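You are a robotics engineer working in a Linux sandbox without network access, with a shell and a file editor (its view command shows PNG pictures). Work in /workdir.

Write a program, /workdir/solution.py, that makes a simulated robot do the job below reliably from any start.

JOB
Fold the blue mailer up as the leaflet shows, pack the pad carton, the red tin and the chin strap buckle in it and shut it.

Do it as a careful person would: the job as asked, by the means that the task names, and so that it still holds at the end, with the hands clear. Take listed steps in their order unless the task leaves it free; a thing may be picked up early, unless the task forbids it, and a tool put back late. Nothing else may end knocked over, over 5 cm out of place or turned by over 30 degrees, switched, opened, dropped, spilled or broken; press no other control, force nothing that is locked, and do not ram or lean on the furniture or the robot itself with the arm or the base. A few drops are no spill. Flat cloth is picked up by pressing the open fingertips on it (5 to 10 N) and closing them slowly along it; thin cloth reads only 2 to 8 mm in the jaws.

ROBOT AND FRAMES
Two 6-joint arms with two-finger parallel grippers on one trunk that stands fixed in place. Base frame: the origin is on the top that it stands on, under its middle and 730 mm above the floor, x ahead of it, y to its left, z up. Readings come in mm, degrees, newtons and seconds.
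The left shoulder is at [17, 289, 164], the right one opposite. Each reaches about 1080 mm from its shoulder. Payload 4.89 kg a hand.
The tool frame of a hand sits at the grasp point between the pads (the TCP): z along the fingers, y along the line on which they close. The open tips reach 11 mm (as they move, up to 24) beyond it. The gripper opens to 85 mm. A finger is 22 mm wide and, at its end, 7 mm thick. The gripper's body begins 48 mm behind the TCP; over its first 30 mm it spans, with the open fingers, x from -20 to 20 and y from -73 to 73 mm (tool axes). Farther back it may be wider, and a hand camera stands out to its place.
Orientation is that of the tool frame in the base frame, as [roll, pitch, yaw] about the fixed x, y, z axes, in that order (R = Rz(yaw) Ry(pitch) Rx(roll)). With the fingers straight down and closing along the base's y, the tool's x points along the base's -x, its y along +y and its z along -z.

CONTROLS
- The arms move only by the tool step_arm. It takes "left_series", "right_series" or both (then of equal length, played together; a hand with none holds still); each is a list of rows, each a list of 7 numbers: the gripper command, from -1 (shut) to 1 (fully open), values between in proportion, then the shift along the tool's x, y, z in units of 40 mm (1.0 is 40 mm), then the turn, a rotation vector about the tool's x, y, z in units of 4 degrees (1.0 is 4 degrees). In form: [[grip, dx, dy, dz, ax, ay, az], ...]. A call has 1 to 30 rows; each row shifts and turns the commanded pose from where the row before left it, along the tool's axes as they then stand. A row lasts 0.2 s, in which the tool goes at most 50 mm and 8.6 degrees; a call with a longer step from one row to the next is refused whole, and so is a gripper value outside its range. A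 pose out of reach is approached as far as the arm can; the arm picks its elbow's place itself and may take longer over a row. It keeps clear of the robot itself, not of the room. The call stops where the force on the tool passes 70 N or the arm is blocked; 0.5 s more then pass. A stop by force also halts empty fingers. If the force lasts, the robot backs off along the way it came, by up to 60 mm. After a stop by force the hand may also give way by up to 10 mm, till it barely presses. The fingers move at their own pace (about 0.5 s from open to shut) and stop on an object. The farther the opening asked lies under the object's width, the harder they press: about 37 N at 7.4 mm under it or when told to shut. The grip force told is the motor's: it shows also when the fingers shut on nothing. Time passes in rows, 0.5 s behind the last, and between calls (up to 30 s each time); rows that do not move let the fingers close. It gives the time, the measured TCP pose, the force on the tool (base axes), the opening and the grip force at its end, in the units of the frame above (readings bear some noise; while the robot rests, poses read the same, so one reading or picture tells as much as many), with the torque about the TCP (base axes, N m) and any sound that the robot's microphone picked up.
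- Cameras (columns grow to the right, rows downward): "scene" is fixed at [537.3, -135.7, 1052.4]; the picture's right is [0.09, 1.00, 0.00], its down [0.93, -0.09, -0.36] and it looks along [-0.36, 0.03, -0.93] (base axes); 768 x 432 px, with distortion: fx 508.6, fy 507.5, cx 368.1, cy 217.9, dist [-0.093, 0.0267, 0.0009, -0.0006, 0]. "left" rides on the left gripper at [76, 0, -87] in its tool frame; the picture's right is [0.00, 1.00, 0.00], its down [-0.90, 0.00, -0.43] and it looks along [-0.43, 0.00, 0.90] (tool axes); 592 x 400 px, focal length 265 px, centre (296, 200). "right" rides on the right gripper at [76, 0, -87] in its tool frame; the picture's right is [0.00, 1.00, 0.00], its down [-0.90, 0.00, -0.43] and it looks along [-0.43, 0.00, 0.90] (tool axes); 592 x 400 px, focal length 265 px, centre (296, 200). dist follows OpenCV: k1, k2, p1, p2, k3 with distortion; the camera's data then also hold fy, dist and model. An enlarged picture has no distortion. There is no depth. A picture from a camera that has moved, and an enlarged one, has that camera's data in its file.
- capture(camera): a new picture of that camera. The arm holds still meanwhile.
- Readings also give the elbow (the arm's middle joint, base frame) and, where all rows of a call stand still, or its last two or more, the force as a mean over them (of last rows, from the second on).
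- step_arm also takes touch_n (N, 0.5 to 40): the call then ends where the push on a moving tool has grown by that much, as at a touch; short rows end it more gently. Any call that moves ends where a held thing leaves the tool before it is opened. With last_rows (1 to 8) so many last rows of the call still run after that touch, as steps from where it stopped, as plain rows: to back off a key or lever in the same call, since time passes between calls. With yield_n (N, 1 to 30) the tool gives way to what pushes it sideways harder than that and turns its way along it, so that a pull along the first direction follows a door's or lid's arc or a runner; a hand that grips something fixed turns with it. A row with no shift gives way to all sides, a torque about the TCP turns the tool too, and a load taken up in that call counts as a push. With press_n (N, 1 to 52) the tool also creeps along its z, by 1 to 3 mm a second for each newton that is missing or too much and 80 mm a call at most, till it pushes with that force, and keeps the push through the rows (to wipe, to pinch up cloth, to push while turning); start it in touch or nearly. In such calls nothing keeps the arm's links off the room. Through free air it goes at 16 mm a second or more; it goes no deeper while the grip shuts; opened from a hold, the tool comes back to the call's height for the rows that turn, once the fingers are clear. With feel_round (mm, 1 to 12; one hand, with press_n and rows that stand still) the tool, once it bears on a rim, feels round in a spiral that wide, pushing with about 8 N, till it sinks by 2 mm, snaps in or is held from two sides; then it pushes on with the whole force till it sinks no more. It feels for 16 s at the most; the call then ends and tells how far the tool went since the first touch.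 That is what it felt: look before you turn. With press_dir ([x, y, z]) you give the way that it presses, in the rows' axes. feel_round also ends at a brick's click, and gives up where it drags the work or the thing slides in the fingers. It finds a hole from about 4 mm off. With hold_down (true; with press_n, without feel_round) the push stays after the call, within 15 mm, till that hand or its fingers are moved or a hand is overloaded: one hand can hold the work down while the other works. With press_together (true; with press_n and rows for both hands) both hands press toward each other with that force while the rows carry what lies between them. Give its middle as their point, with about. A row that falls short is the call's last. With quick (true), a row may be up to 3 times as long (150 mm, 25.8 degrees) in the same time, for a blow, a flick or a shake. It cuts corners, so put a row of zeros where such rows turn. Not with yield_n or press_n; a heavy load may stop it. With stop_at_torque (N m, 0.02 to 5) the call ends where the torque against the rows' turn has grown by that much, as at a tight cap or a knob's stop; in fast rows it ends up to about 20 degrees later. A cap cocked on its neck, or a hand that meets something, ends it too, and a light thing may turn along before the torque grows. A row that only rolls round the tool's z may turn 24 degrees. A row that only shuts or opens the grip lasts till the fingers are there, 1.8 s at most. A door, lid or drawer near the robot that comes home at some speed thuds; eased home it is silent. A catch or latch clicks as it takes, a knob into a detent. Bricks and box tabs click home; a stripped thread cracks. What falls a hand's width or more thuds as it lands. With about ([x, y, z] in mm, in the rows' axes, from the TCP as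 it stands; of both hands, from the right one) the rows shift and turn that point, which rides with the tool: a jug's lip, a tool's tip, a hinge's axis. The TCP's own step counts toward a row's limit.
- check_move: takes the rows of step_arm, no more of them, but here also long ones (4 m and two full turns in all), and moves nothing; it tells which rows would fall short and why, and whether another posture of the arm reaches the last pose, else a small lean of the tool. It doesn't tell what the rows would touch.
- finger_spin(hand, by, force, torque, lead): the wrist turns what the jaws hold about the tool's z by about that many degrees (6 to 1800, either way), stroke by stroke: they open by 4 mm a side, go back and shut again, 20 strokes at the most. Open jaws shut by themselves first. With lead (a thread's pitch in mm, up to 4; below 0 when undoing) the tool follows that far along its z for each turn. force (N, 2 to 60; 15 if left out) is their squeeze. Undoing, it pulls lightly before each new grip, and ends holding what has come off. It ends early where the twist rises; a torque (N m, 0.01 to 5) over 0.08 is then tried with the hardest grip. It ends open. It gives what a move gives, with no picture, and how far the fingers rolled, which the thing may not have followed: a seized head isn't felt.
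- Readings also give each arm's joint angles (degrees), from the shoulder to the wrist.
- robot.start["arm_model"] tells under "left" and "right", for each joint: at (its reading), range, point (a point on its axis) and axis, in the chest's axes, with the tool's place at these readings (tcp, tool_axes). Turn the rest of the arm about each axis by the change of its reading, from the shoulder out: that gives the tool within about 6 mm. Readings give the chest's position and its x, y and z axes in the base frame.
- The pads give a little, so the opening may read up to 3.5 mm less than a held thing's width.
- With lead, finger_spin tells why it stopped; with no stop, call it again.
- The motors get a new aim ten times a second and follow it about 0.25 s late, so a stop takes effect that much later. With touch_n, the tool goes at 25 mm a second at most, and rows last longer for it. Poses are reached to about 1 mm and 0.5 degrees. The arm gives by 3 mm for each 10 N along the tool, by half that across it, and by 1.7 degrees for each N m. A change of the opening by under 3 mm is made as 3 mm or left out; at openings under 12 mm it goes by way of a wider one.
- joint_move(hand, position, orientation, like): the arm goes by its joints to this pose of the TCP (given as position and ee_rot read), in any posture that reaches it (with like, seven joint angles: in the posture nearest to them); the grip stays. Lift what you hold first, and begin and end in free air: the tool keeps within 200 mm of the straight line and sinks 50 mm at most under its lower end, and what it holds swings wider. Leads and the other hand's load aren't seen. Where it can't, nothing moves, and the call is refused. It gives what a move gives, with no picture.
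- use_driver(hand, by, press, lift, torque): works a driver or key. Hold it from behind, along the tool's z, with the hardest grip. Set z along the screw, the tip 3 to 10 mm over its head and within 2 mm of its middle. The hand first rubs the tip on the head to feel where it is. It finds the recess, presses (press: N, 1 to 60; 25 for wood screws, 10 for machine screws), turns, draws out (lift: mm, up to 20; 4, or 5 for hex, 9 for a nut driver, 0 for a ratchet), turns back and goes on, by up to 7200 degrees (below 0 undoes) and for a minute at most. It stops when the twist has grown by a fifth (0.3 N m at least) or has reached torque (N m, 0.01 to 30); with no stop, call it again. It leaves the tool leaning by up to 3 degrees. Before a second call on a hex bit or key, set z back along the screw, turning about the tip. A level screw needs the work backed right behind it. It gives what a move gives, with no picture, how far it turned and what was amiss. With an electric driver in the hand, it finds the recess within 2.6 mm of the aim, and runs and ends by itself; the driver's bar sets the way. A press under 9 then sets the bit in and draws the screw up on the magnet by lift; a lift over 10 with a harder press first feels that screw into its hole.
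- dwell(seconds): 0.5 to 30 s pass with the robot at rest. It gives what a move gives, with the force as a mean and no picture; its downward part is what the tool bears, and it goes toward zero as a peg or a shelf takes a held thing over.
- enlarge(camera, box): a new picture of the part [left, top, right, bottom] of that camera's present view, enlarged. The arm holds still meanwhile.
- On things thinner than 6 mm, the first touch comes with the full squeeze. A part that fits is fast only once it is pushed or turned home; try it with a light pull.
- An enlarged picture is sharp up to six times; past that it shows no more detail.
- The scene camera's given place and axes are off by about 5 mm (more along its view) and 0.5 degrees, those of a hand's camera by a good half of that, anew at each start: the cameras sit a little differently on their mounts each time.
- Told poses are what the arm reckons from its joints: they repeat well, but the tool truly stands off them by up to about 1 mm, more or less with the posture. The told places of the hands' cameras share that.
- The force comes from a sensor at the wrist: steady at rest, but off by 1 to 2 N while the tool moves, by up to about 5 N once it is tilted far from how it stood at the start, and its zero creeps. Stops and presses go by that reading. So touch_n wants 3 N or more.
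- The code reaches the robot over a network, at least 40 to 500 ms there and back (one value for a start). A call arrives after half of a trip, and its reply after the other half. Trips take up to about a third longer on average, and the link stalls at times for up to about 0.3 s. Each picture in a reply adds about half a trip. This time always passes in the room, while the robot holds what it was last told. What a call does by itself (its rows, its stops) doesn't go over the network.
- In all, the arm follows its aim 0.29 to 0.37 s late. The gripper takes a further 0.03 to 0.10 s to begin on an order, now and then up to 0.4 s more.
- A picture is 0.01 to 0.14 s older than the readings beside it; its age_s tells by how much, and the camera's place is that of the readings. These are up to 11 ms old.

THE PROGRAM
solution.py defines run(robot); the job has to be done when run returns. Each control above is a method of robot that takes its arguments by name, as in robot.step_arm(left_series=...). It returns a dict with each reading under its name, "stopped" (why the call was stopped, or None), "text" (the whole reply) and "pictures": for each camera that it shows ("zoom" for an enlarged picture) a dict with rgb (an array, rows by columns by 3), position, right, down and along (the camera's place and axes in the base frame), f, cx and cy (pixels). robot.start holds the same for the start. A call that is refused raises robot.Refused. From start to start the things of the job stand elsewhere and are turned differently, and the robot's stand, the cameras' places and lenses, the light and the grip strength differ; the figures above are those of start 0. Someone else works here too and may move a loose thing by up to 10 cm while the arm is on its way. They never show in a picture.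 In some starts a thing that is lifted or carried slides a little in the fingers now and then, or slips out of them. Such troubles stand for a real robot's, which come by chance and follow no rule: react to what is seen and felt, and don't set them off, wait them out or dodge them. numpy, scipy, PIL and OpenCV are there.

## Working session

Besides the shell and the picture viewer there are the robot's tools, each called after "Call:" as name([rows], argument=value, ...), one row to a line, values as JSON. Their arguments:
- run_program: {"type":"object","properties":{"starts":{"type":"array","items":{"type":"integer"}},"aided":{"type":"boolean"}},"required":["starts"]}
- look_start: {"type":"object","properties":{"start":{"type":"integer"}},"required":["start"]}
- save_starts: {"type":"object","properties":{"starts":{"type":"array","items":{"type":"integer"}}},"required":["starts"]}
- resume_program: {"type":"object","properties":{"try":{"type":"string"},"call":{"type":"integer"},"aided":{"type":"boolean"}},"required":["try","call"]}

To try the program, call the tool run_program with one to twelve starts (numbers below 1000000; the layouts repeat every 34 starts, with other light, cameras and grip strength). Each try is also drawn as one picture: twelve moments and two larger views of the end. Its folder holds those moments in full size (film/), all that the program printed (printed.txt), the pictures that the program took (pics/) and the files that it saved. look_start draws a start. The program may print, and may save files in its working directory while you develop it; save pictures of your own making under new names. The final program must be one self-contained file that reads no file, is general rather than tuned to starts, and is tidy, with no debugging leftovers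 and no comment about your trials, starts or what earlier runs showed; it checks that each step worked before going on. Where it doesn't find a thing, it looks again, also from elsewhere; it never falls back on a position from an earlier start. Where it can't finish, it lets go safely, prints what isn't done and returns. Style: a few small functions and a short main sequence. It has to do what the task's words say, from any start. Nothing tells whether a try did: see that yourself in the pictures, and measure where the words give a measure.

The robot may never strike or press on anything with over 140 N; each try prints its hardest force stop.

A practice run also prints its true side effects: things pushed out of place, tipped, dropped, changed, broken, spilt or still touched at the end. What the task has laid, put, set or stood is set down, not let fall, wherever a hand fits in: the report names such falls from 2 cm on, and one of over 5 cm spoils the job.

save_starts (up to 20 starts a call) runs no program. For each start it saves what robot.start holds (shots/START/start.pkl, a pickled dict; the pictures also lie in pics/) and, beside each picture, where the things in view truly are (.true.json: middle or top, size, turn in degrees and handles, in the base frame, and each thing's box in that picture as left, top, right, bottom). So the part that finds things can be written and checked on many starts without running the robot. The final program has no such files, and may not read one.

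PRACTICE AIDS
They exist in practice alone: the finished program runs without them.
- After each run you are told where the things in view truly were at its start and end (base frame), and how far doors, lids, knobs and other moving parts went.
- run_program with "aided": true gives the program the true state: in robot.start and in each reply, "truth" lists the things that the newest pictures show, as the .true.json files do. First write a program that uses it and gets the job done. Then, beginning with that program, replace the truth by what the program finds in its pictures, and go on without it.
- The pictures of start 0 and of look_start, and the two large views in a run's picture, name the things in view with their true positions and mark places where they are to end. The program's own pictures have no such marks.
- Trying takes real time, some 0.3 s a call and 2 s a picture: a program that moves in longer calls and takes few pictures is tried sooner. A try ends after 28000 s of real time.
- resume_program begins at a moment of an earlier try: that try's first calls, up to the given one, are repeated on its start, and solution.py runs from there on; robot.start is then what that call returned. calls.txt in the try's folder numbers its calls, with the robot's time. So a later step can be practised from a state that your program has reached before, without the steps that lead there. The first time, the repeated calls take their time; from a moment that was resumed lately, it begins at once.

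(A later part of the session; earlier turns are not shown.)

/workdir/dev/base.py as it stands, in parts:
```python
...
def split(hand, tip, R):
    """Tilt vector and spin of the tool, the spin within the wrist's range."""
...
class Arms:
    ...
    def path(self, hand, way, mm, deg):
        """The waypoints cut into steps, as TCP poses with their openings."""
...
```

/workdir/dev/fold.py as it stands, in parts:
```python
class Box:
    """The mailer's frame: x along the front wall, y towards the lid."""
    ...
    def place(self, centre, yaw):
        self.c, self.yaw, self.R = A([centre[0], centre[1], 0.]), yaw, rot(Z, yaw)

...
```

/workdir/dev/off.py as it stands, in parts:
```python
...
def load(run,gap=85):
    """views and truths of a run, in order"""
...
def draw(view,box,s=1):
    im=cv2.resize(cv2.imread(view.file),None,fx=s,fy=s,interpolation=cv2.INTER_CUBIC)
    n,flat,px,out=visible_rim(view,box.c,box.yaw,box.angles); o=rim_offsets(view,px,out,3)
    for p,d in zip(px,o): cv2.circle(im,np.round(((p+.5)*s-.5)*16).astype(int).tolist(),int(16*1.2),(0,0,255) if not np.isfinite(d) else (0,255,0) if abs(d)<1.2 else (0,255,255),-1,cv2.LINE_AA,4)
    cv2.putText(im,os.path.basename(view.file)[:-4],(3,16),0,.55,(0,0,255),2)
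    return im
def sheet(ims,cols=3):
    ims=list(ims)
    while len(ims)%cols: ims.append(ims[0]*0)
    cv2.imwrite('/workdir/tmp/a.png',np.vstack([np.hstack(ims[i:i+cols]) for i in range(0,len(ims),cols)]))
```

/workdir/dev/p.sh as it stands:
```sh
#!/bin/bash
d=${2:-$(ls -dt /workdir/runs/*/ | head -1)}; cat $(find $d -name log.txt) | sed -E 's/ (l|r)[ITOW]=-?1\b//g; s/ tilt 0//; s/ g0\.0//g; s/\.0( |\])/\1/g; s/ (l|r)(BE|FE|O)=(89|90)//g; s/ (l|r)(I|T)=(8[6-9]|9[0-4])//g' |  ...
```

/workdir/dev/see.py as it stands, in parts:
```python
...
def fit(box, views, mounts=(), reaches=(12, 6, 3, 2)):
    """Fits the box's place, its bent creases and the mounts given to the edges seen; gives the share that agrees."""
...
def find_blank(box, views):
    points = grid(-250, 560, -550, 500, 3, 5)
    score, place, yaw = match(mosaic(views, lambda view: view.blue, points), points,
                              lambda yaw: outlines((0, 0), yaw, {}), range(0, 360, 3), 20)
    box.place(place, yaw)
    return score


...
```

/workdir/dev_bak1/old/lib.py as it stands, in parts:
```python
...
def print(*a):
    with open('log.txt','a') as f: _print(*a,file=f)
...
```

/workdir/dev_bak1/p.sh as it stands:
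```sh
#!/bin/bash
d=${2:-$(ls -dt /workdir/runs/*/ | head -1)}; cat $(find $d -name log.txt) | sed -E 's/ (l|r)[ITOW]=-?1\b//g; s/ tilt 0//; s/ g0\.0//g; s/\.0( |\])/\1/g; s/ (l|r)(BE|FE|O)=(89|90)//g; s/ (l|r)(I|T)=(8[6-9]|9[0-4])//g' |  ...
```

Call:
run_program(starts=[35,41,46,53], aided=true)

```text
start 35: the program ran to its end; ended at 835 s after 331 calls; force stops 0; side effects: spares tin is still touched; spares box flap is still touched; picture: runs/044_start35/film.png
truly, at the start (base frame, mm): blue mailer middle [194.0, -32.0, 2.0], turned 75.0 degrees; blue mailer inside top [191.0, -31.0, 3.0], turned 75.0 degrees; red tin middle [192.0, 347.0, 9.0], turned 174.0 degrees; chin strap buckle middle [277.0, 378.0, 8.0], turned 140.0 degrees; vice screw bar middle [380.0, 528.0, 216.0], turned to -0.0 degrees (shut 0.0, open 200.0); vice jaw middle [380.0, 603.0, 240.0], slid to -0.0 (shut 0.0, open 80.0); sanding block middle [710.0, 728.0, 185.0], turned -6.0 degrees; blue mailer right front ear middle [308.0, 56.0, 2.0], turned to -0.0 degrees (shut 90.0, open 0.0); blue mailer front wall middle [279.0, -55.0, 2.0], turned to 0.0 degrees (shut 90.0, open 0.0)
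truly, at the end (base frame, mm): blue mailer middle [297.0, -362.0, 2.0], turned -40.0 degrees; pad carton middle [338.0, -390.0, 12.0], turned 55.0 degrees; blue mailer inside top [299.0, -359.0, 3.0], turned -40.0 degrees; red tin middle [255.0, -203.0, 110.0], turned -174.0 degrees; blue mailer left lid wing middle [250.0, -254.0, 120.0], turned to 1.5 degrees (shut 90.0, open 0.0); blue mailer left wall top middle [228.0, -304.0, 65.0], turned to 87.3 degrees (shut 90.0, open 0.0); blue mailer left back ear middle [248.0, -281.0, 31.0], turned to 89.5 degrees (shut 90.0, open 0.0); blue mailer tuck flap middle [329.0, -325.0, 202.0], turned to -0.2 degrees (shut 90.0, open 0.0); blue mailer left outer wall middle [225.0, -302.0, 33.0], turned to 89.6 degrees (shut 90.0, open 0.0); blue mailer left inner wall middle [231.0, -307.0, 34.0], turned to 92.0 degrees (shut 90.0, open 0.0); blue mailer lid middle [331.0, -322.0, 119.0], turned to 1.8 degrees (shut 90.0, open 0.0); blue mailer back wall middle [333.0, -320.0, 33.0], turned to 90.8 degrees (shut 90.0, open 0.0); blue mailer right lid wing middle [411.0, -390.0, 120.0], turned to 0.1 degrees (shut 90.0, open 0.0); blue mailer front wall middle [260.0, -406.0, 33.0], turned to 89.4 degrees (shut 90.0, open 0.0); blue mailer right wall top middle [366.0, -421.0, 64.0], turned to 92.7 degrees (shut 90.0, open 0.0); blue mailer right inner wall middle [363.0, -418.0, 33.0], turned to 86.6 degrees (shut 90.0, open 0.0)
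truly, parts that move: vice screw bar turns from 0 (shut) to 200 (open) degrees: -0 at the start, -0 to -0 on the way, -0 at the end; vice jaw slides from 0 (shut) to 80 (open) mm: -0 at the start, -0 to -0 on the way, -0 at the end; blue mailer right front ear turns from 90 (shut) to 0 (open) degrees: -0 at the start, -25.2 to 145.7 on the way, 89.5 at the end; blue mailer front wall turns from 90 (shut) to 0 (open) degrees: 0 at the start, 0 to 145.6 on the way, 89.4 at the end; blue mailer right inner wall turns from 90 (shut) to 0 (open) degrees: 0 at the start, 0 to 100.7 on the way, 86.6 at the end; blue mailer right wall top turns from 90 (shut) to 0 (open) degrees: 0 at the start, 0 to 99.6 on the way, 92.7 at the end; blue mailer left front ear turns from 90 (shut) to 0 (open) degrees: -0 at the start, -25.2 to 143.7 on the way, 89.5 at the end; blue mailer right outer wall turns from 90 (shut) to 0 (open) degrees: -0 at the start, -0 to 90.4 on the way, 89.6 at the end

start 41: the program ran to its end; ended at 647 s after 282 calls; force stops 1, the hardest at 85 N; side effects: spares box lid is still touched; spares pads is still touched; picture: runs/044_start41/film.png
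truly, at the start (base frame, mm): blue mailer middle [163.0, -19.0, 2.0], turned 77.0 degrees; pad carton middle [116.0, -305.0, 9.0], turned 159.0 degrees; blue mailer inside top [159.0, -18.0, 3.0], turned 77.0 degrees; red tin middle [106.0, 224.0, 9.0], turned 50.0 degrees; chin strap buckle middle [332.0, 166.0, 8.0], turned 38.0 degrees; vice screw bar middle [380.0, 528.0, 216.0], turned to -0.0 degrees (shut 0.0, open 200.0); vice jaw middle [380.0, 602.0, 240.0], slid to -0.0 (shut 0.0, open 80.0); sanding block middle [710.0, 728.0, 185.0], turned -6.0 degrees
truly, at the end (base frame, mm): pad carton middle [143.0, -7.0, 85.0], turned -172.0 degrees; red tin middle [106.0, 224.0, 9.0], turned 50.0 degrees; chin strap buckle middle [297.0, 298.0, 8.0], turned 68.0 degrees; blue mailer right lid wing middle [113.0, -34.0, 79.0], turned to -18.0 degrees (shut 90.0, open 0.0); blue mailer right outer wall middle [114.0, -20.0, 33.0], turned to 89.5 degrees (shut 90.0, open 0.0); blue mailer lid middle [135.0, 68.0, 79.0], turned to 80.3 degrees (shut 90.0, open 0.0); blue mailer back wall middle [189.0, 58.0, 40.0], turned to 91.1 degrees (shut 90.0, open 0.0); blue mailer tuck flap middle [55.0, 85.0, 94.0], turned to -5.6 degrees (shut 90.0, open 0.0); blue mailer left lid wing middle [158.0, 168.0, 94.0], turned to -21.6 degrees (shut 90.0, open 0.0); blue mailer left outer wall middle [155.0, 162.0, 46.0], turned to 89.5 degrees (shut 90.0, open 0.0); vice screw bar middle [380.0, 528.0, 216.0], turned to -0.0 degrees (shut 0.0, open 200.0); vice jaw middle [380.0, 602.0, 240.0], slid to -0.0 (shut 0.0, open 80.0); mailer leaflet middle [-230.0, 12.0, 133.0], turned 86.0 degrees
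truly, parts that move: vice screw bar turns from 0 (shut) to 200 (open) degrees: -0 at the start, -0 to -0 on the way, -0 at the end; vice jaw slides from 0 (shut) to 80 (open) mm: -0 at the start, -0 to -0 on the way, -0 at the end; blue mailer right front ear turns from 90 (shut) to 0 (open) degrees: -0 at the start, -26.5 to 144.5 on the way, 89.5 at the end; blue mailer right inner wall turns from 90 (shut) to 0 (open) degrees: 0 at the start, 0 to 100.3 on the way, 83.7 at the end; blue mailer right wall top turns from 90 (shut) to 0 (open) degrees: 0 at the start, 0 to 99.5 on the way, 95.6 at the end; blue mailer right outer wall turns from 90 (shut) to 0 (open) degrees: -0 at the start, -0 to 90.4 on the way, 89.5 at the end; blue mailer right back ear turns from 90 (shut) to 0 (open) degrees: 0 at the start, -29 to 143.8 on the way, 89.5 at the end; blue mailer front wall turns from 90 (shut) to 0 (open) degrees: 0 at the start, 0 to 146 on the way, 91.1 at the end

start 46: the program ran to its end; ended at 699 s after 305 calls; force stops 1, the hardest at 76 N; side effects: spares box front is still touched; spares buckle is still touched; picture: runs/044_start46/film.png
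truly, at the start (base frame, mm): blue mailer middle [210.0, 54.0, 2.0], turned 118.0 degrees; pad carton middle [127.0, -238.0, 9.0], turned -128.0 degrees; blue mailer inside top [207.0, 52.0, 3.0], turned 118.0 degrees; red tin middle [213.0, 283.0, 9.0], turned 141.0 degrees; vice jaw middle [380.0, 552.0, 240.0], slid to -0.0 (shut 0.0, open 80.0); vice screw bar middle [380.0, 478.0, 216.0], turned to -0.0 degrees (shut 0.0, open 200.0); sanding block middle [710.0, 678.0, 185.0], turned -6.0 degrees; blue mailer left front ear middle [340.0, -8.0, 2.0], turned to -0.0 degrees (shut 90.0, open 0.0); blue mailer front wall middle [288.0, 95.0, 2.0], turned to 0.0 degrees (shut 90.0, open 0.0); blue mailer left outer wall middle [268.0, -57.0, 2.0], turned to -0.0 degrees (shut 90.0, open 0.0); blue mailer left wall top middle [284.0, -88.0, 2.0], turned to 0.0 degrees (shut 90.0, open 0.0); blue mailer left inner wall middle [300.0, -118.0, 2.0], turned to 0.0 degrees (shut 90.0, open 0.0); masking tape middle [615.0, 838.0, 183.0], turned -90.0 degrees; left finishing bench drawer middle [671.0, 746.0, 48.0], slid to 0.0 (shut 0.0, open 415.0); blue mailer right front ear middle [234.0, 196.0, 2.0], turned to -0.0 degrees (shut 90.0, open 0.0); blue mailer left back ear middle [187.0, -88.0, 2.0], turned to 0.0 degrees (shut 90.0, open 0.0)
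truly, at the end (base frame, mm): blue mailer middle [298.0, -65.0, 2.0], turned -91.0 degrees; pad carton middle [295.0, -118.0, 12.0], turned -1.0 degrees; blue mailer inside top [302.0, -65.0, 3.0], turned -91.0 degrees; red tin middle [325.0, -4.0, 12.0], turned 39.0 degrees; chin strap buckle middle [261.0, -67.0, 72.0], turned -164.0 degrees; blue mailer front wall middle [242.0, -64.0, 33.0], turned to 90.9 degrees (shut 90.0, open 0.0); blue mailer right wall top middle [296.0, -155.0, 65.0], turned to 90.6 degrees (shut 90.0, open 0.0); blue mailer lid middle [356.0, -66.0, 120.0], turned to -0.4 degrees (shut 90.0, open 0.0); blue mailer left wall top middle [301.0, 25.0, 65.0], turned to 86.6 degrees (shut 90.0, open 0.0); blue mailer right inner wall middle [296.0, -151.0, 34.0], turned to 88.8 degrees (shut 90.0, open 0.0); blue mailer right outer wall middle [296.0, -158.0, 33.0], turned to 89.6 degrees (shut 90.0, open 0.0); blue mailer back wall middle [355.0, -66.0, 33.0], turned to 89.6 degrees (shut 90.0, open 0.0); blue mailer left inner wall middle [300.0, 22.0, 34.0], turned to 92.7 degrees (shut 90.0, open 0.0); blue mailer left outer wall middle [301.0, 29.0, 33.0], turned to 89.6 degrees (shut 90.0, open 0.0); blue mailer right back ear middle [328.0, -156.0, 32.0], turned to 89.5 degrees (shut 90.0, open 0.0); blue mailer right lid wing middle [354.0, -171.0, 120.0], turned to -0.3 degrees (shut 90.0, open 0.0)
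truly, parts that move: vice jaw slides from 0 (shut) to 80 (open) mm: -0 at the start, -0 to -0 on the way, -0 at the end; vice screw bar turns from 0 (shut) to 200 (open) degrees: -0 at the start, -0 to -0 on the way, -0 at the end; blue mailer left front ear turns from 90 (shut) to 0 (open) degrees: -0 at the start, -22.8 to 143.4 on the way, 89.5 at the end; blue mailer front wall turns from 90 (shut) to 0 (open) degrees: 0 at the start, 0 to 144.7 on the way, 90.9 at the end; blue mailer left outer wall turns from 90 (shut) to 0 (open) degrees: -0 at the start, -0 to 90.8 on the way, 89.6 at the end; blue mailer left wall top turns from 90 (shut) to 0 (open) degrees: 0 at the start, -0.8 to 90.1 on the way, 86.6 at the end; blue mailer left inner wall turns from 90 (shut) to 0 (open) degrees: 0 at the start, 0 to 110.6 on the way, 92.7 at the end; left finishing bench drawer slides from 0 (shut) to 415 (open) mm: 0 at the start, 0 to 0 on the way, 0 at the end

start 53: the program ran to its end; ended at 891 s after 355 calls; force stops 0; side effects: spares buckle is still touched; picture: runs/044_start53/film.png
truly, at the start (base frame, mm): blue mailer middle [235.0, 5.0, 2.0], turned 86.0 degrees; pad carton middle [194.0, -347.0, 9.0], turned 107.0 degrees; blue mailer inside top [231.0, 5.0, 3.0], turned 86.0 degrees; red tin middle [348.0, 203.0, 9.0], turned 27.0 degrees; chin strap buckle middle [209.0, 327.0, 8.0], turned -52.0 degrees; vice screw bar middle [430.0, 478.0, 216.0], turned to -0.0 degrees (shut 0.0, open 200.0); vice jaw middle [430.0, 553.0, 240.0], slid to -0.0 (shut 0.0, open 80.0); sanding block middle [760.0, 678.0, 185.0], turned -6.0 degrees; blue mailer left front ear middle [314.0, -116.0, 2.0], turned to -0.0 degrees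 (shut 90.0, open 0.0); blue mailer front wall middle [322.0, -1.0, 2.0], turned to 0.0 degrees (shut 90.0, open 0.0); blue mailer left inner wall middle [222.0, -189.0, 2.0], turned to 0.0 degrees (shut 90.0, open 0.0); blue mailer left wall top middle [224.0, -155.0, 2.0], turned to 0.0 degrees (shut 90.0, open 0.0); blue mailer left outer wall middle [227.0, -120.0, 2.0], turned to -0.0 degrees (shut 90.0, open 0.0)
truly, at the end (base frame, mm): chin strap buckle middle [268.0, -193.0, 121.0], turned 22.0 degrees; blue mailer lid middle [199.0, -185.0, 106.0], turned to 41.2 degrees (shut 90.0, open 0.0); blue mailer right lid wing middle [250.0, -276.0, 109.0], turned to -9.9 degrees (shut 90.0, open 0.0); blue mailer back wall middle [230.0, -168.0, 33.0], turned to 89.4 degrees (shut 90.0, open 0.0); blue mailer tuck flap middle [148.0, -212.0, 165.0], turned to 11.2 degrees (shut 90.0, open 0.0); blue mailer right outer wall middle [224.0, -278.0, 33.0], turned to 89.6 degrees (shut 90.0, open 0.0); blue mailer left lid wing middle [153.0, -91.0, 109.0], turned to -9.9 degrees (shut 90.0, open 0.0); blue mailer left outer wall middle [137.0, -112.0, 33.0], turned to 89.6 degrees (shut 90.0, open 0.0); vice screw bar middle [430.0, 478.0, 216.0], turned to -0.0 degrees (shut 0.0, open 200.0); vice jaw middle [430.0, 553.0, 240.0], slid to -0.0 (shut 0.0, open 80.0)
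truly, parts that move: vice screw bar turns from 0 (shut) to 200 (open) degrees: -0 at the start, -0 to -0 on the way, -0 at the end; vice jaw slides from 0 (shut) to 80 (open) mm: -0 at the start, -0 to -0 on the way, -0 at the end; blue mailer left front ear turns from 90 (shut) to 0 (open) degrees: -0 at the start, -27.1 to 146 on the way, 89.5 at the end; blue mailer front wall turns from 90 (shut) to 0 (open) degrees: 0 at the start, 0 to 146.2 on the way, 91 at the end; blue mailer left inner wall turns from 90 (shut) to 0 (open) degrees: 0 at the start, 0 to 111.6 on the way, 85.6 at the end; blue mailer left wall top turns from 90 (shut) to 0 (open) degrees: 0 at the start, -0.8 to 94.9 on the way, 93.7 at the end; blue mailer left outer wall turns from 90 (shut) to 0 (open) degrees: -0 at the start, -0 to 91.1 on the way, 89.6 at the end; blue mailer right front ear turns from 90 (shut) to 0 (open) degrees: -0 at the start, -27.1 to 144.7 on the way, 89.5 at the end
```

```bash
cd /workdir && for n in 35 41 46 53; do dev/p.sh 210 runs/044_start$n | awk '/HEARD/{c++} c>=2' | grep -v ' ridge \| off \| drag ' | head -32; echo; done
```

```text
  HEARD 193 click, click
#193 pinch f4 t=512 r[91.5 -0.6 27.8] F[2.7 0.1 3.5] g9.6 | M[273 -61 2] -72 F=88 rI=101 rT=80
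#194 shut f41 t=514 r[91.6 -0.7 27.7] F[3.8 0.1 6.3] g9.6 | M[273 -61 2] -72 F=88 rI=100 rT=80
#206 LOOK r t=537 share 0.35 err [1.4 2.4] -0.5 [94.8 89.7 83.6 85.2 88.8 85.3 88.1 90.2 90.1 90 90 90] | M[273 -61 2] -72 B=89 F=89
hold pad carton [  12.  -263.     0.   128.5   25. ] 48 [ 297.  -300.     0.    98.5   25. ]
  find pad carton 0.75 [  13 -265] 127.0
#213 gripped 41.3 t=552 r[119 -311.3 10.2] F[-0.2 0.5 0.8] g46.8 | M[273 -61 2] -72 F=89
  MOVED 214 pad carton [11.0, -263.0, 14] -53 -> [296.0, -295.0, 39] -81 0
  MOVED 215 pad carton [296.0, -295.0, 39] -81 -> [296.0, -295.0, 27] -81 0
  MOVED 216 pad carton [296.0, -295.0, 27] -81 -> [296.0, -295.0, 11] -81 0
  find pad carton 0.8 [ 296. -295.] 98.5
hold pad carton [ 296.  -295.     0.    98.5   15. ] 48 None
  find pad carton 0.79 [ 295. -295.] 98.5
  MOVED 225 pad carton [296.0, -295.0, 9] -81 -> [237.0, -312.0, 9] -80 0
hold pad carton [ 295.  -295.     0.    98.5   15. ] 48 None
  find pad carton 0.63 [ 236. -311.] 101.5
hold pad carton [ 236.  -311.     0.   101.5   35. ] 48 [ 297.  -300.     0.   101.5   35. ]
  find pad carton 0.82 [ 236. -312.] 100.0
#240 gripped 41.2 t=616 r[229 -111.5 11.7] F[-0.4 0 0.8] g46.8 | M[273 -61 2] -72 B=89 F=89
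  MOVED 241 pad carton [236.0, -309.0, 13] -80 -> [297.0, -297.0, 37] -78 0
  MOVED 242 pad carton [297.0, -297.0, 37] -78 -> [296.0, -297.0, 26] -78 0
  MOVED 244 pad carton [297.0, -297.0, 24] -78 -> [297.0, -296.0, 9] -78 0
  find pad carton 0.81 [ 297. -297.] 101.5
hold pad carton [ 297.  -297.     0.   101.5   15. ] 48 None
  find pad carton 0.79 [ 297. -296.] 101.5
#254 gripped 40.7 t=644 r[232.6 -48.8 8.4] F[0.3 0.5 0.1] g46.4 | M[272 -58 2] -73 B=89 F=89
  MOVED 255 pad carton [297.0, -296.0, 12] -78 -> [280.0, -79.0, 39] 18 0
  MOVED 256 pad carton [280.0, -79.0, 39] 18 -> [280.0, -80.0, 27] 18 0
  MOVED 257 pad carton [280.0, -80.0, 27] 18 -> [281.0, -79.0, 12] 18 0
  MOVED 262 pad carton [281.0, -79.0, 12] 18 -> [292.0, -109.0, 12] 23 0
#266 LOOK r t=671 share 0.47 err [0.8 1.1] -0.1 [94.8 89.7 83.6 85.2 88.8 85.3 87.2 89.8 -28.4 87.2 87.6 87.6] | M[273 -58 2] -73 B=89
  find pad carton 0.73 [ 292.8 -107.9] 22.0

  HEARD 212 click, click
#220 LOOK r t=510 share 0.15 err [-3 -7] -3.2 [83.4 -18.2 84.7 72.1 84.8 -10.6 84.4 89.9 89.9 90 90 90] | M[275 -61 2] -72 F=89
   VISION OFF
hold pad carton [ 116. -307.    0.  430.   35.] 80 [ 277. -320.    0.  400.   35.]
  find pad carton 0.54 [ 114 -311] 157.0
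#227 gripped 38.6 t=524 r[185 -228.9 14.7] F[-0.7 0.3 -1.4] g78.8 | M[275 -61 2] -72 F=89
  MOVED 228 pad carton [116.0, -303.0, 13] 159 -> [283.0, -315.0, 37] 132 0
  MOVED 229 pad carton [283.0, -315.0, 37] 132 -> [282.0, -314.0, 25] 132 0
  MOVED 230 pad carton [282.0, -314.0, 25] 132 -> [282.0, -314.0, 9] 132 0
  find pad carton 0.7 [ 280. -315.] 130.0
  MOVED 234 blue mailer [275.0, -61.0, 2] -72 -> [189.0, -53.0, 2] -113 0
hold pad carton [ 280. -315.    0.  310.   15.] 48 None
  find pad carton 0.78 [ 282. -315.] 131.5
#242 gripped 38.8 t=555 r[244.5 -71.3 8.8] F[-0.8 1.4 -1.3] g46.8 | M[189 -53 2] -113 B=90 lid=1
  MOVED 243 blue mailer [189.0, -53.0, 2] -113 -> [153.0, -22.0, 2] -101 0
  MOVED 243 pad carton [283.0, -316.0, 14] 132 -> [260.0, -89.0, 109] 19 0
  MOVED 244 blue mailer [153.0, -22.0, 2] -101 -> [158.0, -14.0, 11] -98 10
  MOVED 244 pad carton [260.0, -89.0, 109] 19 -> [280.0, -82.0, 49] 19 2
  MOVED 245 blue mailer [158.0, -14.0, 11] -98 -> [164.0, -14.0, 37] -96 40
  MOVED 245 pad carton [280.0, -82.0, 49] 19 -> [282.0, -82.0, 32] 18 1
  MOVED 247 pad carton [282.0, -82.0, 31] 19 -> [282.0, -82.0, 9] 18 0
  MOVED 248 blue mailer [161.0, -15.0, 38] -94 -> [154.0, -23.0, 2] -80 0
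  MOVED 249 blue mailer [154.0, -23.0, 2] -80 -> [150.0, 12.0, 17] -83 16
  MOVED 250 blue mailer [150.0, 12.0, 17] -83 -> [155.0, 13.0, 24] -82 24
  MOVED 251 blue mailer [155.0, 13.0, 24] -82 -> [152.0, 12.0, 2] -81 0
#254 LOOK r t=577 share 0.03 err [57.4 -108.7] -28.4 [83.6 -18.2 84.7 72.1 84.8 -10.6 82.5 87.6 81.2 90 90 90] | M[152 12 2] -81 B=90 lid=32 rI=84 rT=95 tuck flap=1
   VISION OFF
  find pad carton 0.1 [267. -90.] 20.5
  find pad carton 0.74 [283 -83] 17.5
hold pad carton [283.  -83.    0.   17.5  15. ] 48 None
  find pad carton 0.78 [283 -83] 17.5
#280 gripped 39.3 t=635 r[114 114.8 8.7] F[-1.2 1 -1.6] g46.8 | M[152 12 2] -81 B=90 F=89 lid=32 rI=84 rT=95

  HEARD 211 click, click
#222 LOOK r t=523 share 0.56 err [0.2 1.5] -0.7 [85.8 88.4 85 83.7 84.8 83.9 88.2 89.8 30.9 90 90 90] | M[275 -64 2] -72 B=89 F=89 lid=-1
hold pad carton [ 256.  -358.     0.    53.5   15. ] 48 None
  find pad carton 0.76 [ 256. -358.] 52.0
#229 gripped 32.9 t=538 r[276.8 -105.1 8.8] F[0.5 -0.6 -0.3] g46.8 | M[275 -64 2] -72 B=89 F=89 lid=-1
  MOVED 230 pad carton [258.0, -356.0, 14] -128 -> [291.0, -216.0, 142] 13 1
  MOVED 231 pad carton [291.0, -216.0, 142] 13 -> [279.0, -85.0, 41] 18 0
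  MOVED 232 pad carton [279.0, -85.0, 41] 18 -> [279.0, -85.0, 29] 18 0
  MOVED 233 pad carton [279.0, -85.0, 29] 18 -> [279.0, -85.0, 13] 18 0
  MOVED 238 pad carton [279.0, -85.0, 12] 17 -> [288.0, -115.0, 12] 18 0
#242 LOOK r t=566 share 0.41 err [-0.7 -0.1] -0.5 [85.1 88.5 78.9 77.9 84.8 83.9 95.3 1.7 29.7 92.2 88.4 88.4] | M[275 -64 2] -72 B=89 lid=-1
  find pad carton 0.73 [ 289.3 -116.1] 17.5
hold red tin [213 285   0 280  15] 44 None
  find red tin 0.76 [215 284] 0
#250 gripped 33.2 t=582 l[-348.9 48.7 8.3] F[-0.6 0.7 -0.9] g44 | M[275 -64 2] -72
  MOVED 251 red tin [216.0, 282.0, 14] 142 -> [285.0, -34.0, 58] 59 0
  MOVED 252 red tin [285.0, -34.0, 58] 59 -> [291.0, -33.0, 41] 59 0
  MOVED 253 red tin [291.0, -33.0, 41] 59 -> [291.0, -33.0, 30] 59 0
  MOVED 254 red tin [291.0, -33.0, 30] 59 -> [291.0, -33.0, 14] 59 0
  MOVED 258 blue mailer [274.0, -64.0, 2] -72 -> [278.0, -69.0, 2] -74 0
  MOVED 258 pad carton [288.0, -115.0, 12] 18 -> [291.0, -121.0, 12] 17 0
  MOVED 259 red tin [295.0, -36.0, 12] 59 -> [286.0, -4.0, 12] 56 0
#263 LOOK l t=607 share 0.37 err [-0.3 0.5] 0.2 [76.7 89.3 78.9 77.9 80.6 78.6 95.3 -1 26.1 87 89.6 89.4] | M[278 -69 2] -74 B=89 F=89 tuck flap=1
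  find red tin 0.25 [290.7  -3.5] 0
  find red tin 0.59 [289  -4] 0
hold chin strap buckle [ 37.  295.    0.  413.5 -35. ] 67 [215.  140.    0.  503.5 -35. ]
  find chin strap buckle 0.72 [ 36 292] 139.0
  MOVED 289 chin strap buckle [37.0, 292.0, 8] -39 -> [33.0, 290.0, 15] -39 2
#289 gripped 32.8 t=663 l[-411.7 -135 12.9] F[-1.9 -0.1 0] g65.7 | M[278 -69 2] -74 tuck flap=1
  MOVED 290 blue mailer [278.0, -69.0, 2] -74 -> [285.0, -61.0, 2] -82 0
  MOVED 290 red tin [286.0, -4.0, 12] 56 -> [302.0, 3.0, 12] 49 0
  MOVED 290 chin strap buckle [33.0, 290.0, 15] -39 -> [214.0, 139.0, 39] 56 2

  HEARD 210 click, click
#221 LOOK r t=569 share 0.38 err [-0.6 1.2] -0.1 [95.2 89.5 84.2 85.2 79.8 83.7 88.5 88.9 88.9 90 90 90] | M[321 -63 2] -72 F=89
hold pad carton [ 194.  -349.     0.   377.5   25. ] 80 [ 343.  -320.     0.   377.5   25. ]
  find pad carton 0.77 [ 193 -348] 106.0
#228 gripped 36.8 t=587 r[233.9 -207.3 11.9] F[-2.6 1.5 0.7] g74.8 | M[321 -63 2] -72 B=89 F=89
  MOVED 229 pad carton [197.0, -348.0, 13] 106 -> [346.0, -319.0, 38] 107 0
  MOVED 230 pad carton [346.0, -319.0, 38] 107 -> [346.0, -319.0, 25] 107 0
  MOVED 231 pad carton [346.0, -319.0, 25] 107 -> [346.0, -319.0, 9] 107 0
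  find pad carton 0.81 [ 345. -320.] 107.5
hold pad carton [ 345.  -320.     0.   107.5   15. ] 48 None
  find pad carton 0.76 [ 346. -321.] 107.5
#243 gripped 38.4 t=622 r[253.3 -54.4 8] F[0.6 1.2 0.3] g44.5 | M[321 -63 2] -72 B=89 F=89
  MOVED 244 pad carton [346.0, -318.0, 14] 108 -> [314.0, -87.0, 76] -162 1
  MOVED 245 pad carton [314.0, -87.0, 76] -162 -> [325.0, -83.0, 42] -162 0
  MOVED 246 pad carton [325.0, -83.0, 42] -162 -> [325.0, -83.0, 30] -162 0
  MOVED 247 pad carton [325.0, -83.0, 30] -162 -> [325.0, -83.0, 14] -162 0
  MOVED 252 pad carton [325.0, -83.0, 12] -162 -> [336.0, -110.0, 12] -157 0
#256 LOOK r t=650 share 0.47 err [-0.7 -0.5] 0.2 [95.2 89.4 84.2 85.2 79.8 83.7 87 88.5 -23.3 86.8 87.6 82.5] | M[321 -63 2] -72 B=89
  find pad carton 0.78 [ 336.3 -110.5] 23.5
hold red tin [325 281   0  20  15] 44 None
  find red tin 0.71 [325 281] 0
#265 gripped 39.1 t=672 l[-325.5 112.8 8.2] F[0.7 0.1 -3.3] g43.9 | M[321 -63 2] -72
  MOVED 266 red tin [326.0, 281.0, 14] -32 -> [297.0, 130.0, 137] 112 0
  MOVED 267 red tin [297.0, 130.0, 137] 112 -> [337.0, -31.0, 42] 146 1
  MOVED 268 red tin [337.0, -31.0, 42] 146 -> [337.0, -32.0, 30] 146 1
  MOVED 269 red tin [337.0, -32.0, 30] 146 -> [337.0, -32.0, 14] 146 1
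  MOVED 274 red tin [339.0, -35.0, 12] 146 -> [328.0, -3.0, 12] 148 0
#278 LOOK l t=703 share 0.48 err [0.5 0.2] -0.4 [95.2 89.7 84.2 85.2 79.8 83.7 87.5 88.1 -23.5 86.6 88.5 83.6] | M[322 -66 2] -72 B=89
  find red tin 0.2 [344.5  -3.8] 0
  find red tin 0.61 [329  -7] 0
hold chin strap buckle [211. 326.   0. 307.  25.] 37 [283. 160.   0. 307.  25.]
  find chin strap buckle 0.69 [211 324] 127.0
```

```bash
cd /workdir && dev/p.sh 170 runs/044_start35 | awk '/HEARD/{c++} c<2' | tail -66 | sed -E 's/ [lr]\[[-0-9. ]*(249|25[0-9])[.0-9]*\] F\[[^]]*\]//'; for n in 41 46 53; do dev/p.sh 150 runs/044_start$n | awk '/HEARD/{c++} c<2' | grep 'LOOK\|VISION\|HEARD' | cut -d' ' -f1,3,6-10 | tr '\n' ';'; echo; done
```

```text
#33 pry t=83 l[33.4 13.9 4.9] F[3.3 6.5 45.8] r[-27.3 -80 62.7] F[-3.2 -5.7 8.8] | M[194 -33 2] 75 F=80
#41 top t=103 l[64.7 37.9 4.8] F[-0.2 6 33.6] r[-39.9 -15.8 28.3] F[-1.1 -4.7 8.6] | M[191 -34 2] 73 F=146 lFE=-25 rFE=-25
#42 back t=106 l[64.7 37.8 4.8] F[-0.1 5.9 33.5] r[-40.9 -87.8 40.4] F[-0.5 0.3 -1] | M[191 -34 2] 73 F=85 lFE=-11 rFE=-11
#49 LOOK r t=123 share 0.81 err [0 2.1] -0.4 [86] | M[191 -34 2] 73 F=85 lFE=-11 rFE=-11
#53 gripped t=132 r[-30.2 -59.7 30.6] F[-0.5 0 0.1] g2.8 | M[191 -34 3] 73 tilt 1 F=84 lFE=-11 rFE=-11
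  MOVED 54 blue mailer [191.0, -34.0, 3] 73 -> [271.0, -59.0, 2] -40 1
#55 turned t=141 r[-30.1 -59.2 30.5] F[-0.1 0 0.1] g2.8 | M[271 -59 2] -72 tilt 1 F=84 lFE=-11 rFE=-11
#59 LOOK r t=149 share 0.86 err [0.5 1.8] 0.3 [86] | M[271 -59 2] -72 F=84 lFE=-11 rFE=-11
#64 under t=168 l[-49.5 -20.6 4.5] F[-2.6 -3.1 33.8] r[39 117.8 -24] F[-2.5 3 -2.3] | M[271 -59 2] -72 F=82 lFE=-11
#66 back 90 t=175 l[-49.5 -20.6 4.5] F[-2.7 -2.7 33.5] r[3.7 68 46.6] F[1.6 3.5 -2.5] | M[271 -59 2] -72 B=85 F=82 lFE=-11
#67 back off t=178 l[-49.3 -20.6 4.5] F[-2.5 -2.9 33.8] r[-40.9 106.4 18] F[-1.5 1.6 -2.4] | M[271 -59 2] -72 B=40 F=82 lFE=-11
#73 top t=197 l[-189.1 0 4] F[-2.8 -7.3 42.8] r[-40.6 20.9 29.1] F[0.5 7.7 10.2] | M[269 -60 2] -72 B=148 F=82 lBE=-28 lFE=-11 rBE=-28
#74 back t=200 l[-189.1 0 4.1] F[-3.1 -7.4 43] r[-41.3 85 37.5] F[-0.6 0.6 -2.1] | M[269 -60 2] -72 B=85 lBE=-12 lFE=-11 rBE=-12
#75 back off t=203 l[-189 0 4] F[-3.7 -7.2 42.8] r[219.8 136.5 47.1] F[-0.3 0.3 -1.6] | M[269 -60 2] -72 lBE=-12 lFE=-11 rBE=-12
#81 LOOK r t=215 share 0.70 err [-0.2 1.7] -0.4 [86 84.7] | M[270 -60 2] -72 B=85 F=82 rBE=-12 rFE=-11
#87 LOOK r t=228 share 0.50 err [0.3 1.9] -0.5 [86 85] | M[270 -60 2] -72 B=85 F=82 lBE=-11 lFE=-11
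#92 top t=246 l[-44.7 -8.6 4.6] F[-3.7 -4.2 44.3] r[62.8 -30.9 39.3] F[0.8 0.4 -0.2] | M[270 -61 2] -72 B=85 F=76 lBE=-11 lFE=-11 rBE=-11 rFE=145
#93 back t=249 l[-44.6 -8.5 4.6] F[-3.4 -3.9 43.9] r[116.4 -29.6 39.6] F[-0.2 0.9 -0.2] | M[270 -61 2] -72 B=85 F=75 lBE=-11 lFE=-11 rBE=-11 rFE=85
#94 ear off t=250 l[-44.6 -8.6 4.6] F[-3.3 -3.7 43.9] r[126.8 -29 98.7] F[0.2 0 -0.2] | M[270 -61 2] -72 B=85 F=75 lBE=-11 lFE=-11 rFE=85
#99 top t=268 l[-44.3 -8.1 4.7] F[-2.2 -3.4 43.5] r[63.5 30 40.2] F[0.4 0.3 0.5] | M[270 -61 2] -72 B=76 F=75 lBE=-11 lFE=-11 rBE=145 rFE=85
#100 back t=271 l[-44.3 -8.1 4.7] F[-2.7 -3.1 43.6] r[111.6 27.9 40] F[-0.5 0.6 -0.1] | M[270 -61 2] -72 B=75 F=75 lBE=-11 lFE=-11 rBE=85 rFE=85
#101 ear off t=272 l[-44.3 -8.1 4.7] F[-2.4 -2.9 43.3] r[127.6 14.7 97] F[-0.1 0.9 -0.4] | M[270 -61 2] -72 B=75 F=75 lBE=-11 lFE=-11 rBE=85 rFE=85
#104 LOOK r t=276 share 0.64 err [1 2] -0.6 [86 75.2 90 90] | M[270 -61 2] -72 B=75 F=75 lBE=-11 lFE=-11 rBE=85 rFE=85
#109 LOOK l t=286 share 0.57 err [0.7 0.3] -0.7 [94.3 75 88.8 85.6] | M[270 -61 2] -72 B=75 F=75 lBE=-11 lFE=-11 rFE=85
#115 LOOK l t=301 share 0.40 err [0 0.3] -0.6 [94.3 75.1 88.8 85.6] | M[271 -61 2] -72 B=75 F=75 lFE=-11 rBE=85 rFE=85
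#120 top t=320 l[-63.7 -30.5 39.8] F[1 1.2 0.6] r[45.1 -6.8 4.7] F[-0.5 -6.6 44.6] | M[271 -61 2] -72 B=75 F=76 lBE=-11 lFE=143 rBE=85 rFE=85
#121 back t=322 l[-117.1 -28.6 40.7] F[1.9 0.8 1.3] r[45.1 -6.7 4.7] F[-0.2 -6.2 44.5] | M[271 -61 2] -72 B=75 F=76 lBE=-11 lFE=84 rBE=85 rFE=85
#122 ear off t=324 l[-127.5 -29 99.7] F[1.4 0.2 0.8] r[45.1 -6.6 4.7] F[0.6 -6.1 44.5] | M[271 -61 2] -72 B=75 F=76 lBE=-11 lFE=84 rBE=85 rFE=85
#127 top t=341 l[-63.2 29.6 39.9] F[0.1 -0.3 1.4] r[45.2 -6 4.9] F[0 -4.9 44.1] | M[272 -61 2] -72 B=77 F=76 lBE=143 lFE=84 rBE=85 rFE=85
#128 back t=344 l[-112.1 27.3 40.1] F[1.8 -1 1.9] r[45.1 -6 4.9] F[0.2 -4.9 43.9] | M[272 -61 2] -72 B=76 F=76 lBE=84 lFE=84 rBE=85 rFE=85
#129 ear off t=346 l[-127.1 14.1 97.3] F[1.1 -0.6 1.4] r[45.1 -6 4.9] F[1.2 -4.7 44] | M[272 -61 2] -72 B=76 F=76 lBE=84 lFE=84 rBE=85 rFE=85
#132 LOOK l t=349 share 0.46 err [0.4 -0.7] -0.3 [94.3 75.9 88.8 85.6 90 90] | M[272 -60 2] -72 B=76 F=76 lBE=84 lFE=84 rBE=85 rFE=85
#137 LOOK r t=360 share 0.67 err [0.6 2.5] -0.3 [94.7 75.7 88.8 85.6 88.8 85.3] | M[271 -61 2] -72 B=76 F=76 rBE=85 rFE=85
#141 gripped t=370 r[27.9 -58.3 35.8] F[-0.1 1.1 -1] g2.8 | M[272 -61 2] -72 tilt 1 B=75 F=85 lBE=84 lFE=84 rBE=85 rFE=85
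  MOVED 142 blue mailer [272.0, -61.0, 2] -72 -> [276.0, -70.0, 90] -72 62
#142 tilt t=376 r[-4.5 -58.1 127.8] F[-0.6 0.5 1.7] g2.8 | M[276 -70 90] -72 tilt 62 B=74 F=86 lBE=83 lFE=84 lO=57 lT=3 rBE=85 rFE=8
  MOVED 144 blue mailer [276.0, -71.0, 90] -72 -> [272.0, -60.0, 2] -72 1
#144 level t=384 r[27.7 -58.3 36.6] F[0.3 0.5 -0.7] g2.8 | M[272 -60 2] -72 tilt 1 B=74 F=85 lBE=83 lFE=83 lO=28 rBE=85 rFE=85
#145 held t=386 r[27.6 -57.7 34.7] F[0.7 -5.1 18.2] g2.8 | M[273 -61 2] -72 B=74 F=86 lBE=83 lFE=83 lO=28 rBE=85 rFE=85
#147 LOOK l t=388 share 0.50 err [0.3 -1] -0.6 [94 74.5 69.2 97.3 88.8 85.3 28] | M[273 -60 2] -72 B=74 F=86 lBE=83 lFE=83 lO=28 rBE=85 rFE=85
#150 nudge t=397 l[-128.2 71.9 128.7] F[0.7 0.7 0.7] r[25 -58.7 34.3] F[0.1 -0.1 13.9] g2.8 | M[273 -60 2] -72 B=89 F=86 lBE=83 lFE=83 rBE=85 rFE=85
#151 nudged t=399 l[-127.5 95.2 230.3] F[0.8 0.4 0.1] r[25 -58.4 34.2] F[0.4 -2.8 16] g2.8 | M[273 -60 2] -72 B=86 F=86 lBE=83 lFE=83 rBE=85 rFE=85
#154 LOOK l t=404 share 0.51 err [0.2 -1.1] -0.4 [94.5 85.4 69 94.5 88.8 85.3 28.4] | M[273 -60 2] -72 B=85 F=86 lBE=83 lFE=83 rBE=85 rFE=85
#157 raised t=416 l[-65.4 0.5 68.3] F[-0.8 -0.4 5.7] r[24.9 -57.9 33.6] F[-1 -0.7 14.1] g2.8 | M[273 -60 2] -72 B=84 F=86 lBE=95 lFE=98 lI=8 lO=91 lT=83 rBE=85 rFE=85
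#159 out f0 t=421 l[-207.8 -0.1 79.2] F[0 0 -0.5] g44.8 | M[273 -60 2] -72 B=84 F=86 lBE=84 lFE=84 lI=2 lO=45 lT=41 rBE=85 rFE=85
#160 in f0 t=425 l[-75.8 -0.2 63.6] F[0.2 0.4 2.5] g44.8 | M[273 -60 2] -72 B=83 F=86 lI=7 lT=74 rBE=85 rFE=85
#161 down f1 t=429 l[-72.8 0.2 28.9] F[0.5 -0.1 3.2] g45.2 | M[273 -60 2] -72 B=84 F=86 lI=43 rBE=85 rFE=85
#162 pinch f16 t=431 l[-89.5 0 29.2] F[2.2 -1.1 3.8] g13.2 | M[273 -60 2] -72 B=85 F=86 lI=103 lT=71 rBE=85 rFE=85
#163 shut f41 t=433 l[-91 0.4 29] F[-3.4 0 7.1] g9.2 | M[273 -60 2] -72 B=85 F=86 lI=111 lT=69 rBE=85 rFE=85
#164 drag f41 t=435 l[-90.6 0.5 28] F[-12.3 -3.9 42] g9.6 | M[273 -60 2] -72 B=85 F=86 lI=103 lT=77 rBE=85 rFE=85
#165 off f0 t=438 l[-90.3 0.1 74] F[0.3 0.1 -0.5] g25.2 | M[273 -61 2] -72 B=85 F=86 lI=100 lT=79 rBE=85 rFE=85
  HEARD 167 click, click
#168 ridge t=444 l[-87.8 0.1 65.1] F[-1.1 -1.9 20] r[24.8 -57.8 32.1] F[-0.9 2.5 11.5] g2.8 | M[273 -61 2] -72 B=87 F=86 rBE=85 rFE=85
#169 off t=446 l[-88.3 -0.7 88.5] F[0.5 0.9 0] r[24.9 -57.9 32] F[1.8 -0 14] g2.8 | M[273 -61 2] -72 tilt 1 B=88 F=87 rBE=85 rFE=85
#175 LOOK l t=457 share 0.62 err [0 0.3] -0.5 [94.5 87.9 83.6 85.2 88.8 85.3 90 90 90] | M[273 -61 2] -72 B=88 F=88 rFE=85
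#179 gripped t=467 l[-27.8 -57.7 35.7] F[2 -0.7 2.1] g2.8 r[294.1 71.3 245.7] F[0.2 -0.1 -0.4] | M[273 -61 2] -73 B=88 F=88 rBE=85 rFE=85
  MOVED 180 blue mailer [273.0, -61.0, 2] -73 -> [269.0, -49.0, 88] -73 62
#180 tilt t=472 l[4.3 -58.3 128.1] F[-1.3 0.1 -0.9] g2.8 r[294.1 71.3 245.7] F[0.2 0.2 -0.2] | M[269 -49 88] -73 tilt 62 B=88 F=88 rBE=86 rFE=86
  MOVED 182 blue mailer [269.0, -49.0, 87] -73 -> [273.0, -61.0, 2] -73 0
#182 level t=480 l[-28 -58.1 35.3] F[1.6 -0.9 1.7] g2.8 r[294.1 71.3 245.7] F[0.3 0.2 -0.3] | M[273 -61 2] -73 B=88 F=88 rBE=84 rFE=84 rO=29
#183 held t=482 l[-27.5 -58 35] F[-2.1 -1.7 16.4] g2.8 r[294.1 71.3 245.8] F[0.1 -0 -0.2] | M[273 -61 2] -72 B=88 F=88 rBE=84 rFE=84 rO=29
#185 LOOK r t=485 share 0.55 err [0.6 2.7] -0.7 [94.8 88.1 83.6 85.2 88.8 85.3 90 90 90 29.2] | M[273 -62 2] -72 B=88 F=88 rBE=84 rFE=84
#188 raised t=497 l[-25.8 -58.6 35] F[-1 -1.2 15.5] g3.2 r[66.3 -0.3 66.9] F[2.2 0.1 3.4] | M[273 -61 2] -72 F=88 rI=7
#190 out f0 t=502 r[207.8 -0.6 78.7] F[-0.1 -0.1 0.2] g44.8 | M[273 -62 2] -72 B=88 F=88 rFE=85 rI=2 rO=45 rT=44
#191 in f0 t=506 r[76.1 -1 62.2] F[0.4 0.1 0.4] g44.8 | M[273 -62 2] -72 F=88 rI=6 rT=78
#192 down f1 t=509 r[74 -0.6 27.7] F[0.7 0.6 2.8] g45.2 | M[273 -61 2] -72 B=88 F=88 rI=35 rT=100
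#37 r 0.78 err [0.4 0.1] -0.4;#63 r 0.86 err [0.1 0.2] 0.2;#73 r 0.81 err [0.6 0.2] 0.4;#95 r 0.71 err [-0.2 -0.2] -0;#101 r 0.51 err [0.2 -0.1] -0.1;#118 r 0.47 err [-0.1 0] -0.2;#123 l 0.55 err [0.9 1.6] -0.1;#129 l 0.37 err [0.1 1.7] -0;#146 l 0.43 err [0.4 0.7] 0.3;#151 r 0.52 err [0.2 -0.7] 0.2;#161 l 0.35 err [0.1 0.7] 0.2;#168 l 0.34 err [0.2 0.7] 0.4; HEARD click;#189 l 0.40 err [0.4 2] 0.7;#199 r 0.35 err [0.2 0.4] 0.1;
#39 r 0.73 err [-0.2 0.4] -0.6;#65 r 0.83 err [-1 0.9] -0.3;#75 r 0.83 err [2.4 0] 0.2;#97 r 0.69 err [1.1 0.1] -0.3;#103 r 0.50 err [1.5 -0.2] -0.3;#120 r 0.63 err [1.4 0.1] -0.4;#125 l 0.70 err [1 0.5] -0.4;#131 l 0.41 err [1.1 0.4] -0.3;#148 l 0.51 err [1.4 1] 0;#153 r 0.70 err [1.6 -0.3] 0;#163 l 0.50 err [1.5 0] -0.1;#170 l 0.54 err [1.6 0.1] 0; HEARD click;#191 l 0.74 err [1.8 0.5] -0.1;#201 r 0.67 err [1.6 1.2] -0.7;
#38 r 0.71 err [-0.9 -0.1] 0.3;#64 r 0.82 err [-1.6 -0.3] -0.5;#74 r 0.80 err [0.1 -0.4] 0.3;#96 r 0.72 err [-0.6 -0.6] -0.2;#102 r 0.51 err [-0.4 -0.4] -0.3;#119 r 0.62 err [-0.3 -0.2] -0.4;#124 l 0.54 err [-0.4 -1.2] -0.4;#130 l 0.41 err [-0.3 -1.2] -0.3;#147 l 0.48 err [0.1 -1.2] 0;#152 r 0.66 err [-0.8 -0.8] -0;#162 l 0.49 err [-0.1 -0.9] 0.1;#169 l 0.53 err [-0 -0.9] 0.3; HEARD click;#190 l 0.64 err [-0.4 -1.7] 0.1;#200 r 0.54 err [-0 0.7] -0.3;
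```

```bash
cd /workdir && cat >> dev/off.py <<'E'
NAMES={'front wall':'front','back wall':'back','lid':'lid','tuck flap':'tuck'}
for sd,w in((-1,'left'),(1,'right')):
    NAMES.update({f'{w} {a}':(b,sd) for a,b in(('front ear',)*2,('back ear',)*2,('outer wall','outer'),('wall top','ridge'),('inner wall','inner'),('lid wing','wing'))})
def truebox(V,k):
    """true box in view k, with the angles last seen"""
    b=Box()
    for v in V[:k+1]:
        for n,t in v.T.items():
            if n=='blue mailer': b.place(t['centre'],t['yaw'])
            elif n[12:] in NAMES and n.startswith('blue'): b.angles[NAMES[n[12:]]]=t['now']
    return b
def calibrated(run):
    V,M=load(run); box=Box(); find_blank(box,V[:8]); fit(box,V[:8],list(M.values()),(12,8,5,3,2)); return V
def idx(V,call): return [int(os.path.basename(v.file).split('_')[0]) for v in V].index(call)
E
cat > tmp/v5.py <<'E'
import sys; sys.path[:0]=['/workdir/dev']
from off import *
V=calibrated(sys.argv[1]); print([os.path.basename(v.file)[:3] for v in V]); ims=[]
for c in sys.argv[2:]:
    k=idx(V,int(c)); ims.append(draw(V[k],truebox(V,k),1.5)[:480,90:790])
sheet(ims,3)
E
python3 tmp/v5.py 044_start41 95 118 123 146 161 189 199 220 254
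```

```text
['004', '006', '009', '011', '014', '016', '019', '021', '028', '039', '048', '082', '094', '121', '128', '148', '154', '161', '180', '186', '197', '205', '228', '239', '262', '266', '275', '282', '298', '301', '303', '305', '307', '309', '312', '314', '316', '322']Traceback (most recent call last):
  File "/workdir/tmp/v5.py", line 5, in <module>
    k=idx(V,int(c)); ims.append(draw(V[k],truebox(V,k),1.5)[:480,90:790])
  File "/workdir/dev/off.py", line 37, in idx
    def idx(V,call): return [int(os.path.basename(v.file).split('_')[0]) for v in V].index(call)
                            ~~~~~~~~~~~~~~~~~~~~~~~~~~~~~~~~~~~~~~~~~~~~~~~~~~~~~~~~~~~~~~^^^^^^
ValueError: 95 is not in list
```

View /workdir/tmp/a.png

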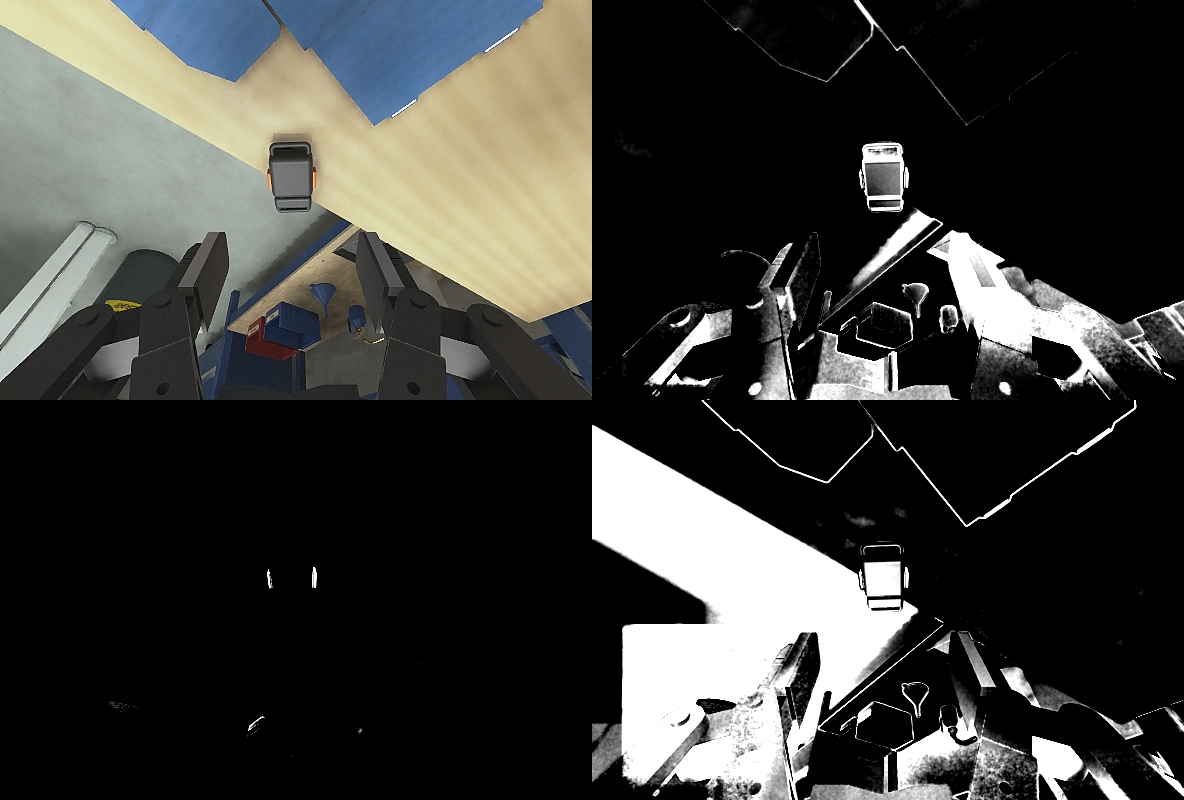

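```bash
cd /workdir && sed -i 's/k=idx(V,int(c))/k=int(c)/; s/print(\[os.*V\]); //' tmp/v5.py && python3 tmp/v5.py 044_start41 13 15 16 18 19 21 22 23 24; tail -n+1 runs/044_start41/truth.txt | wc -l
```

```text
38
```

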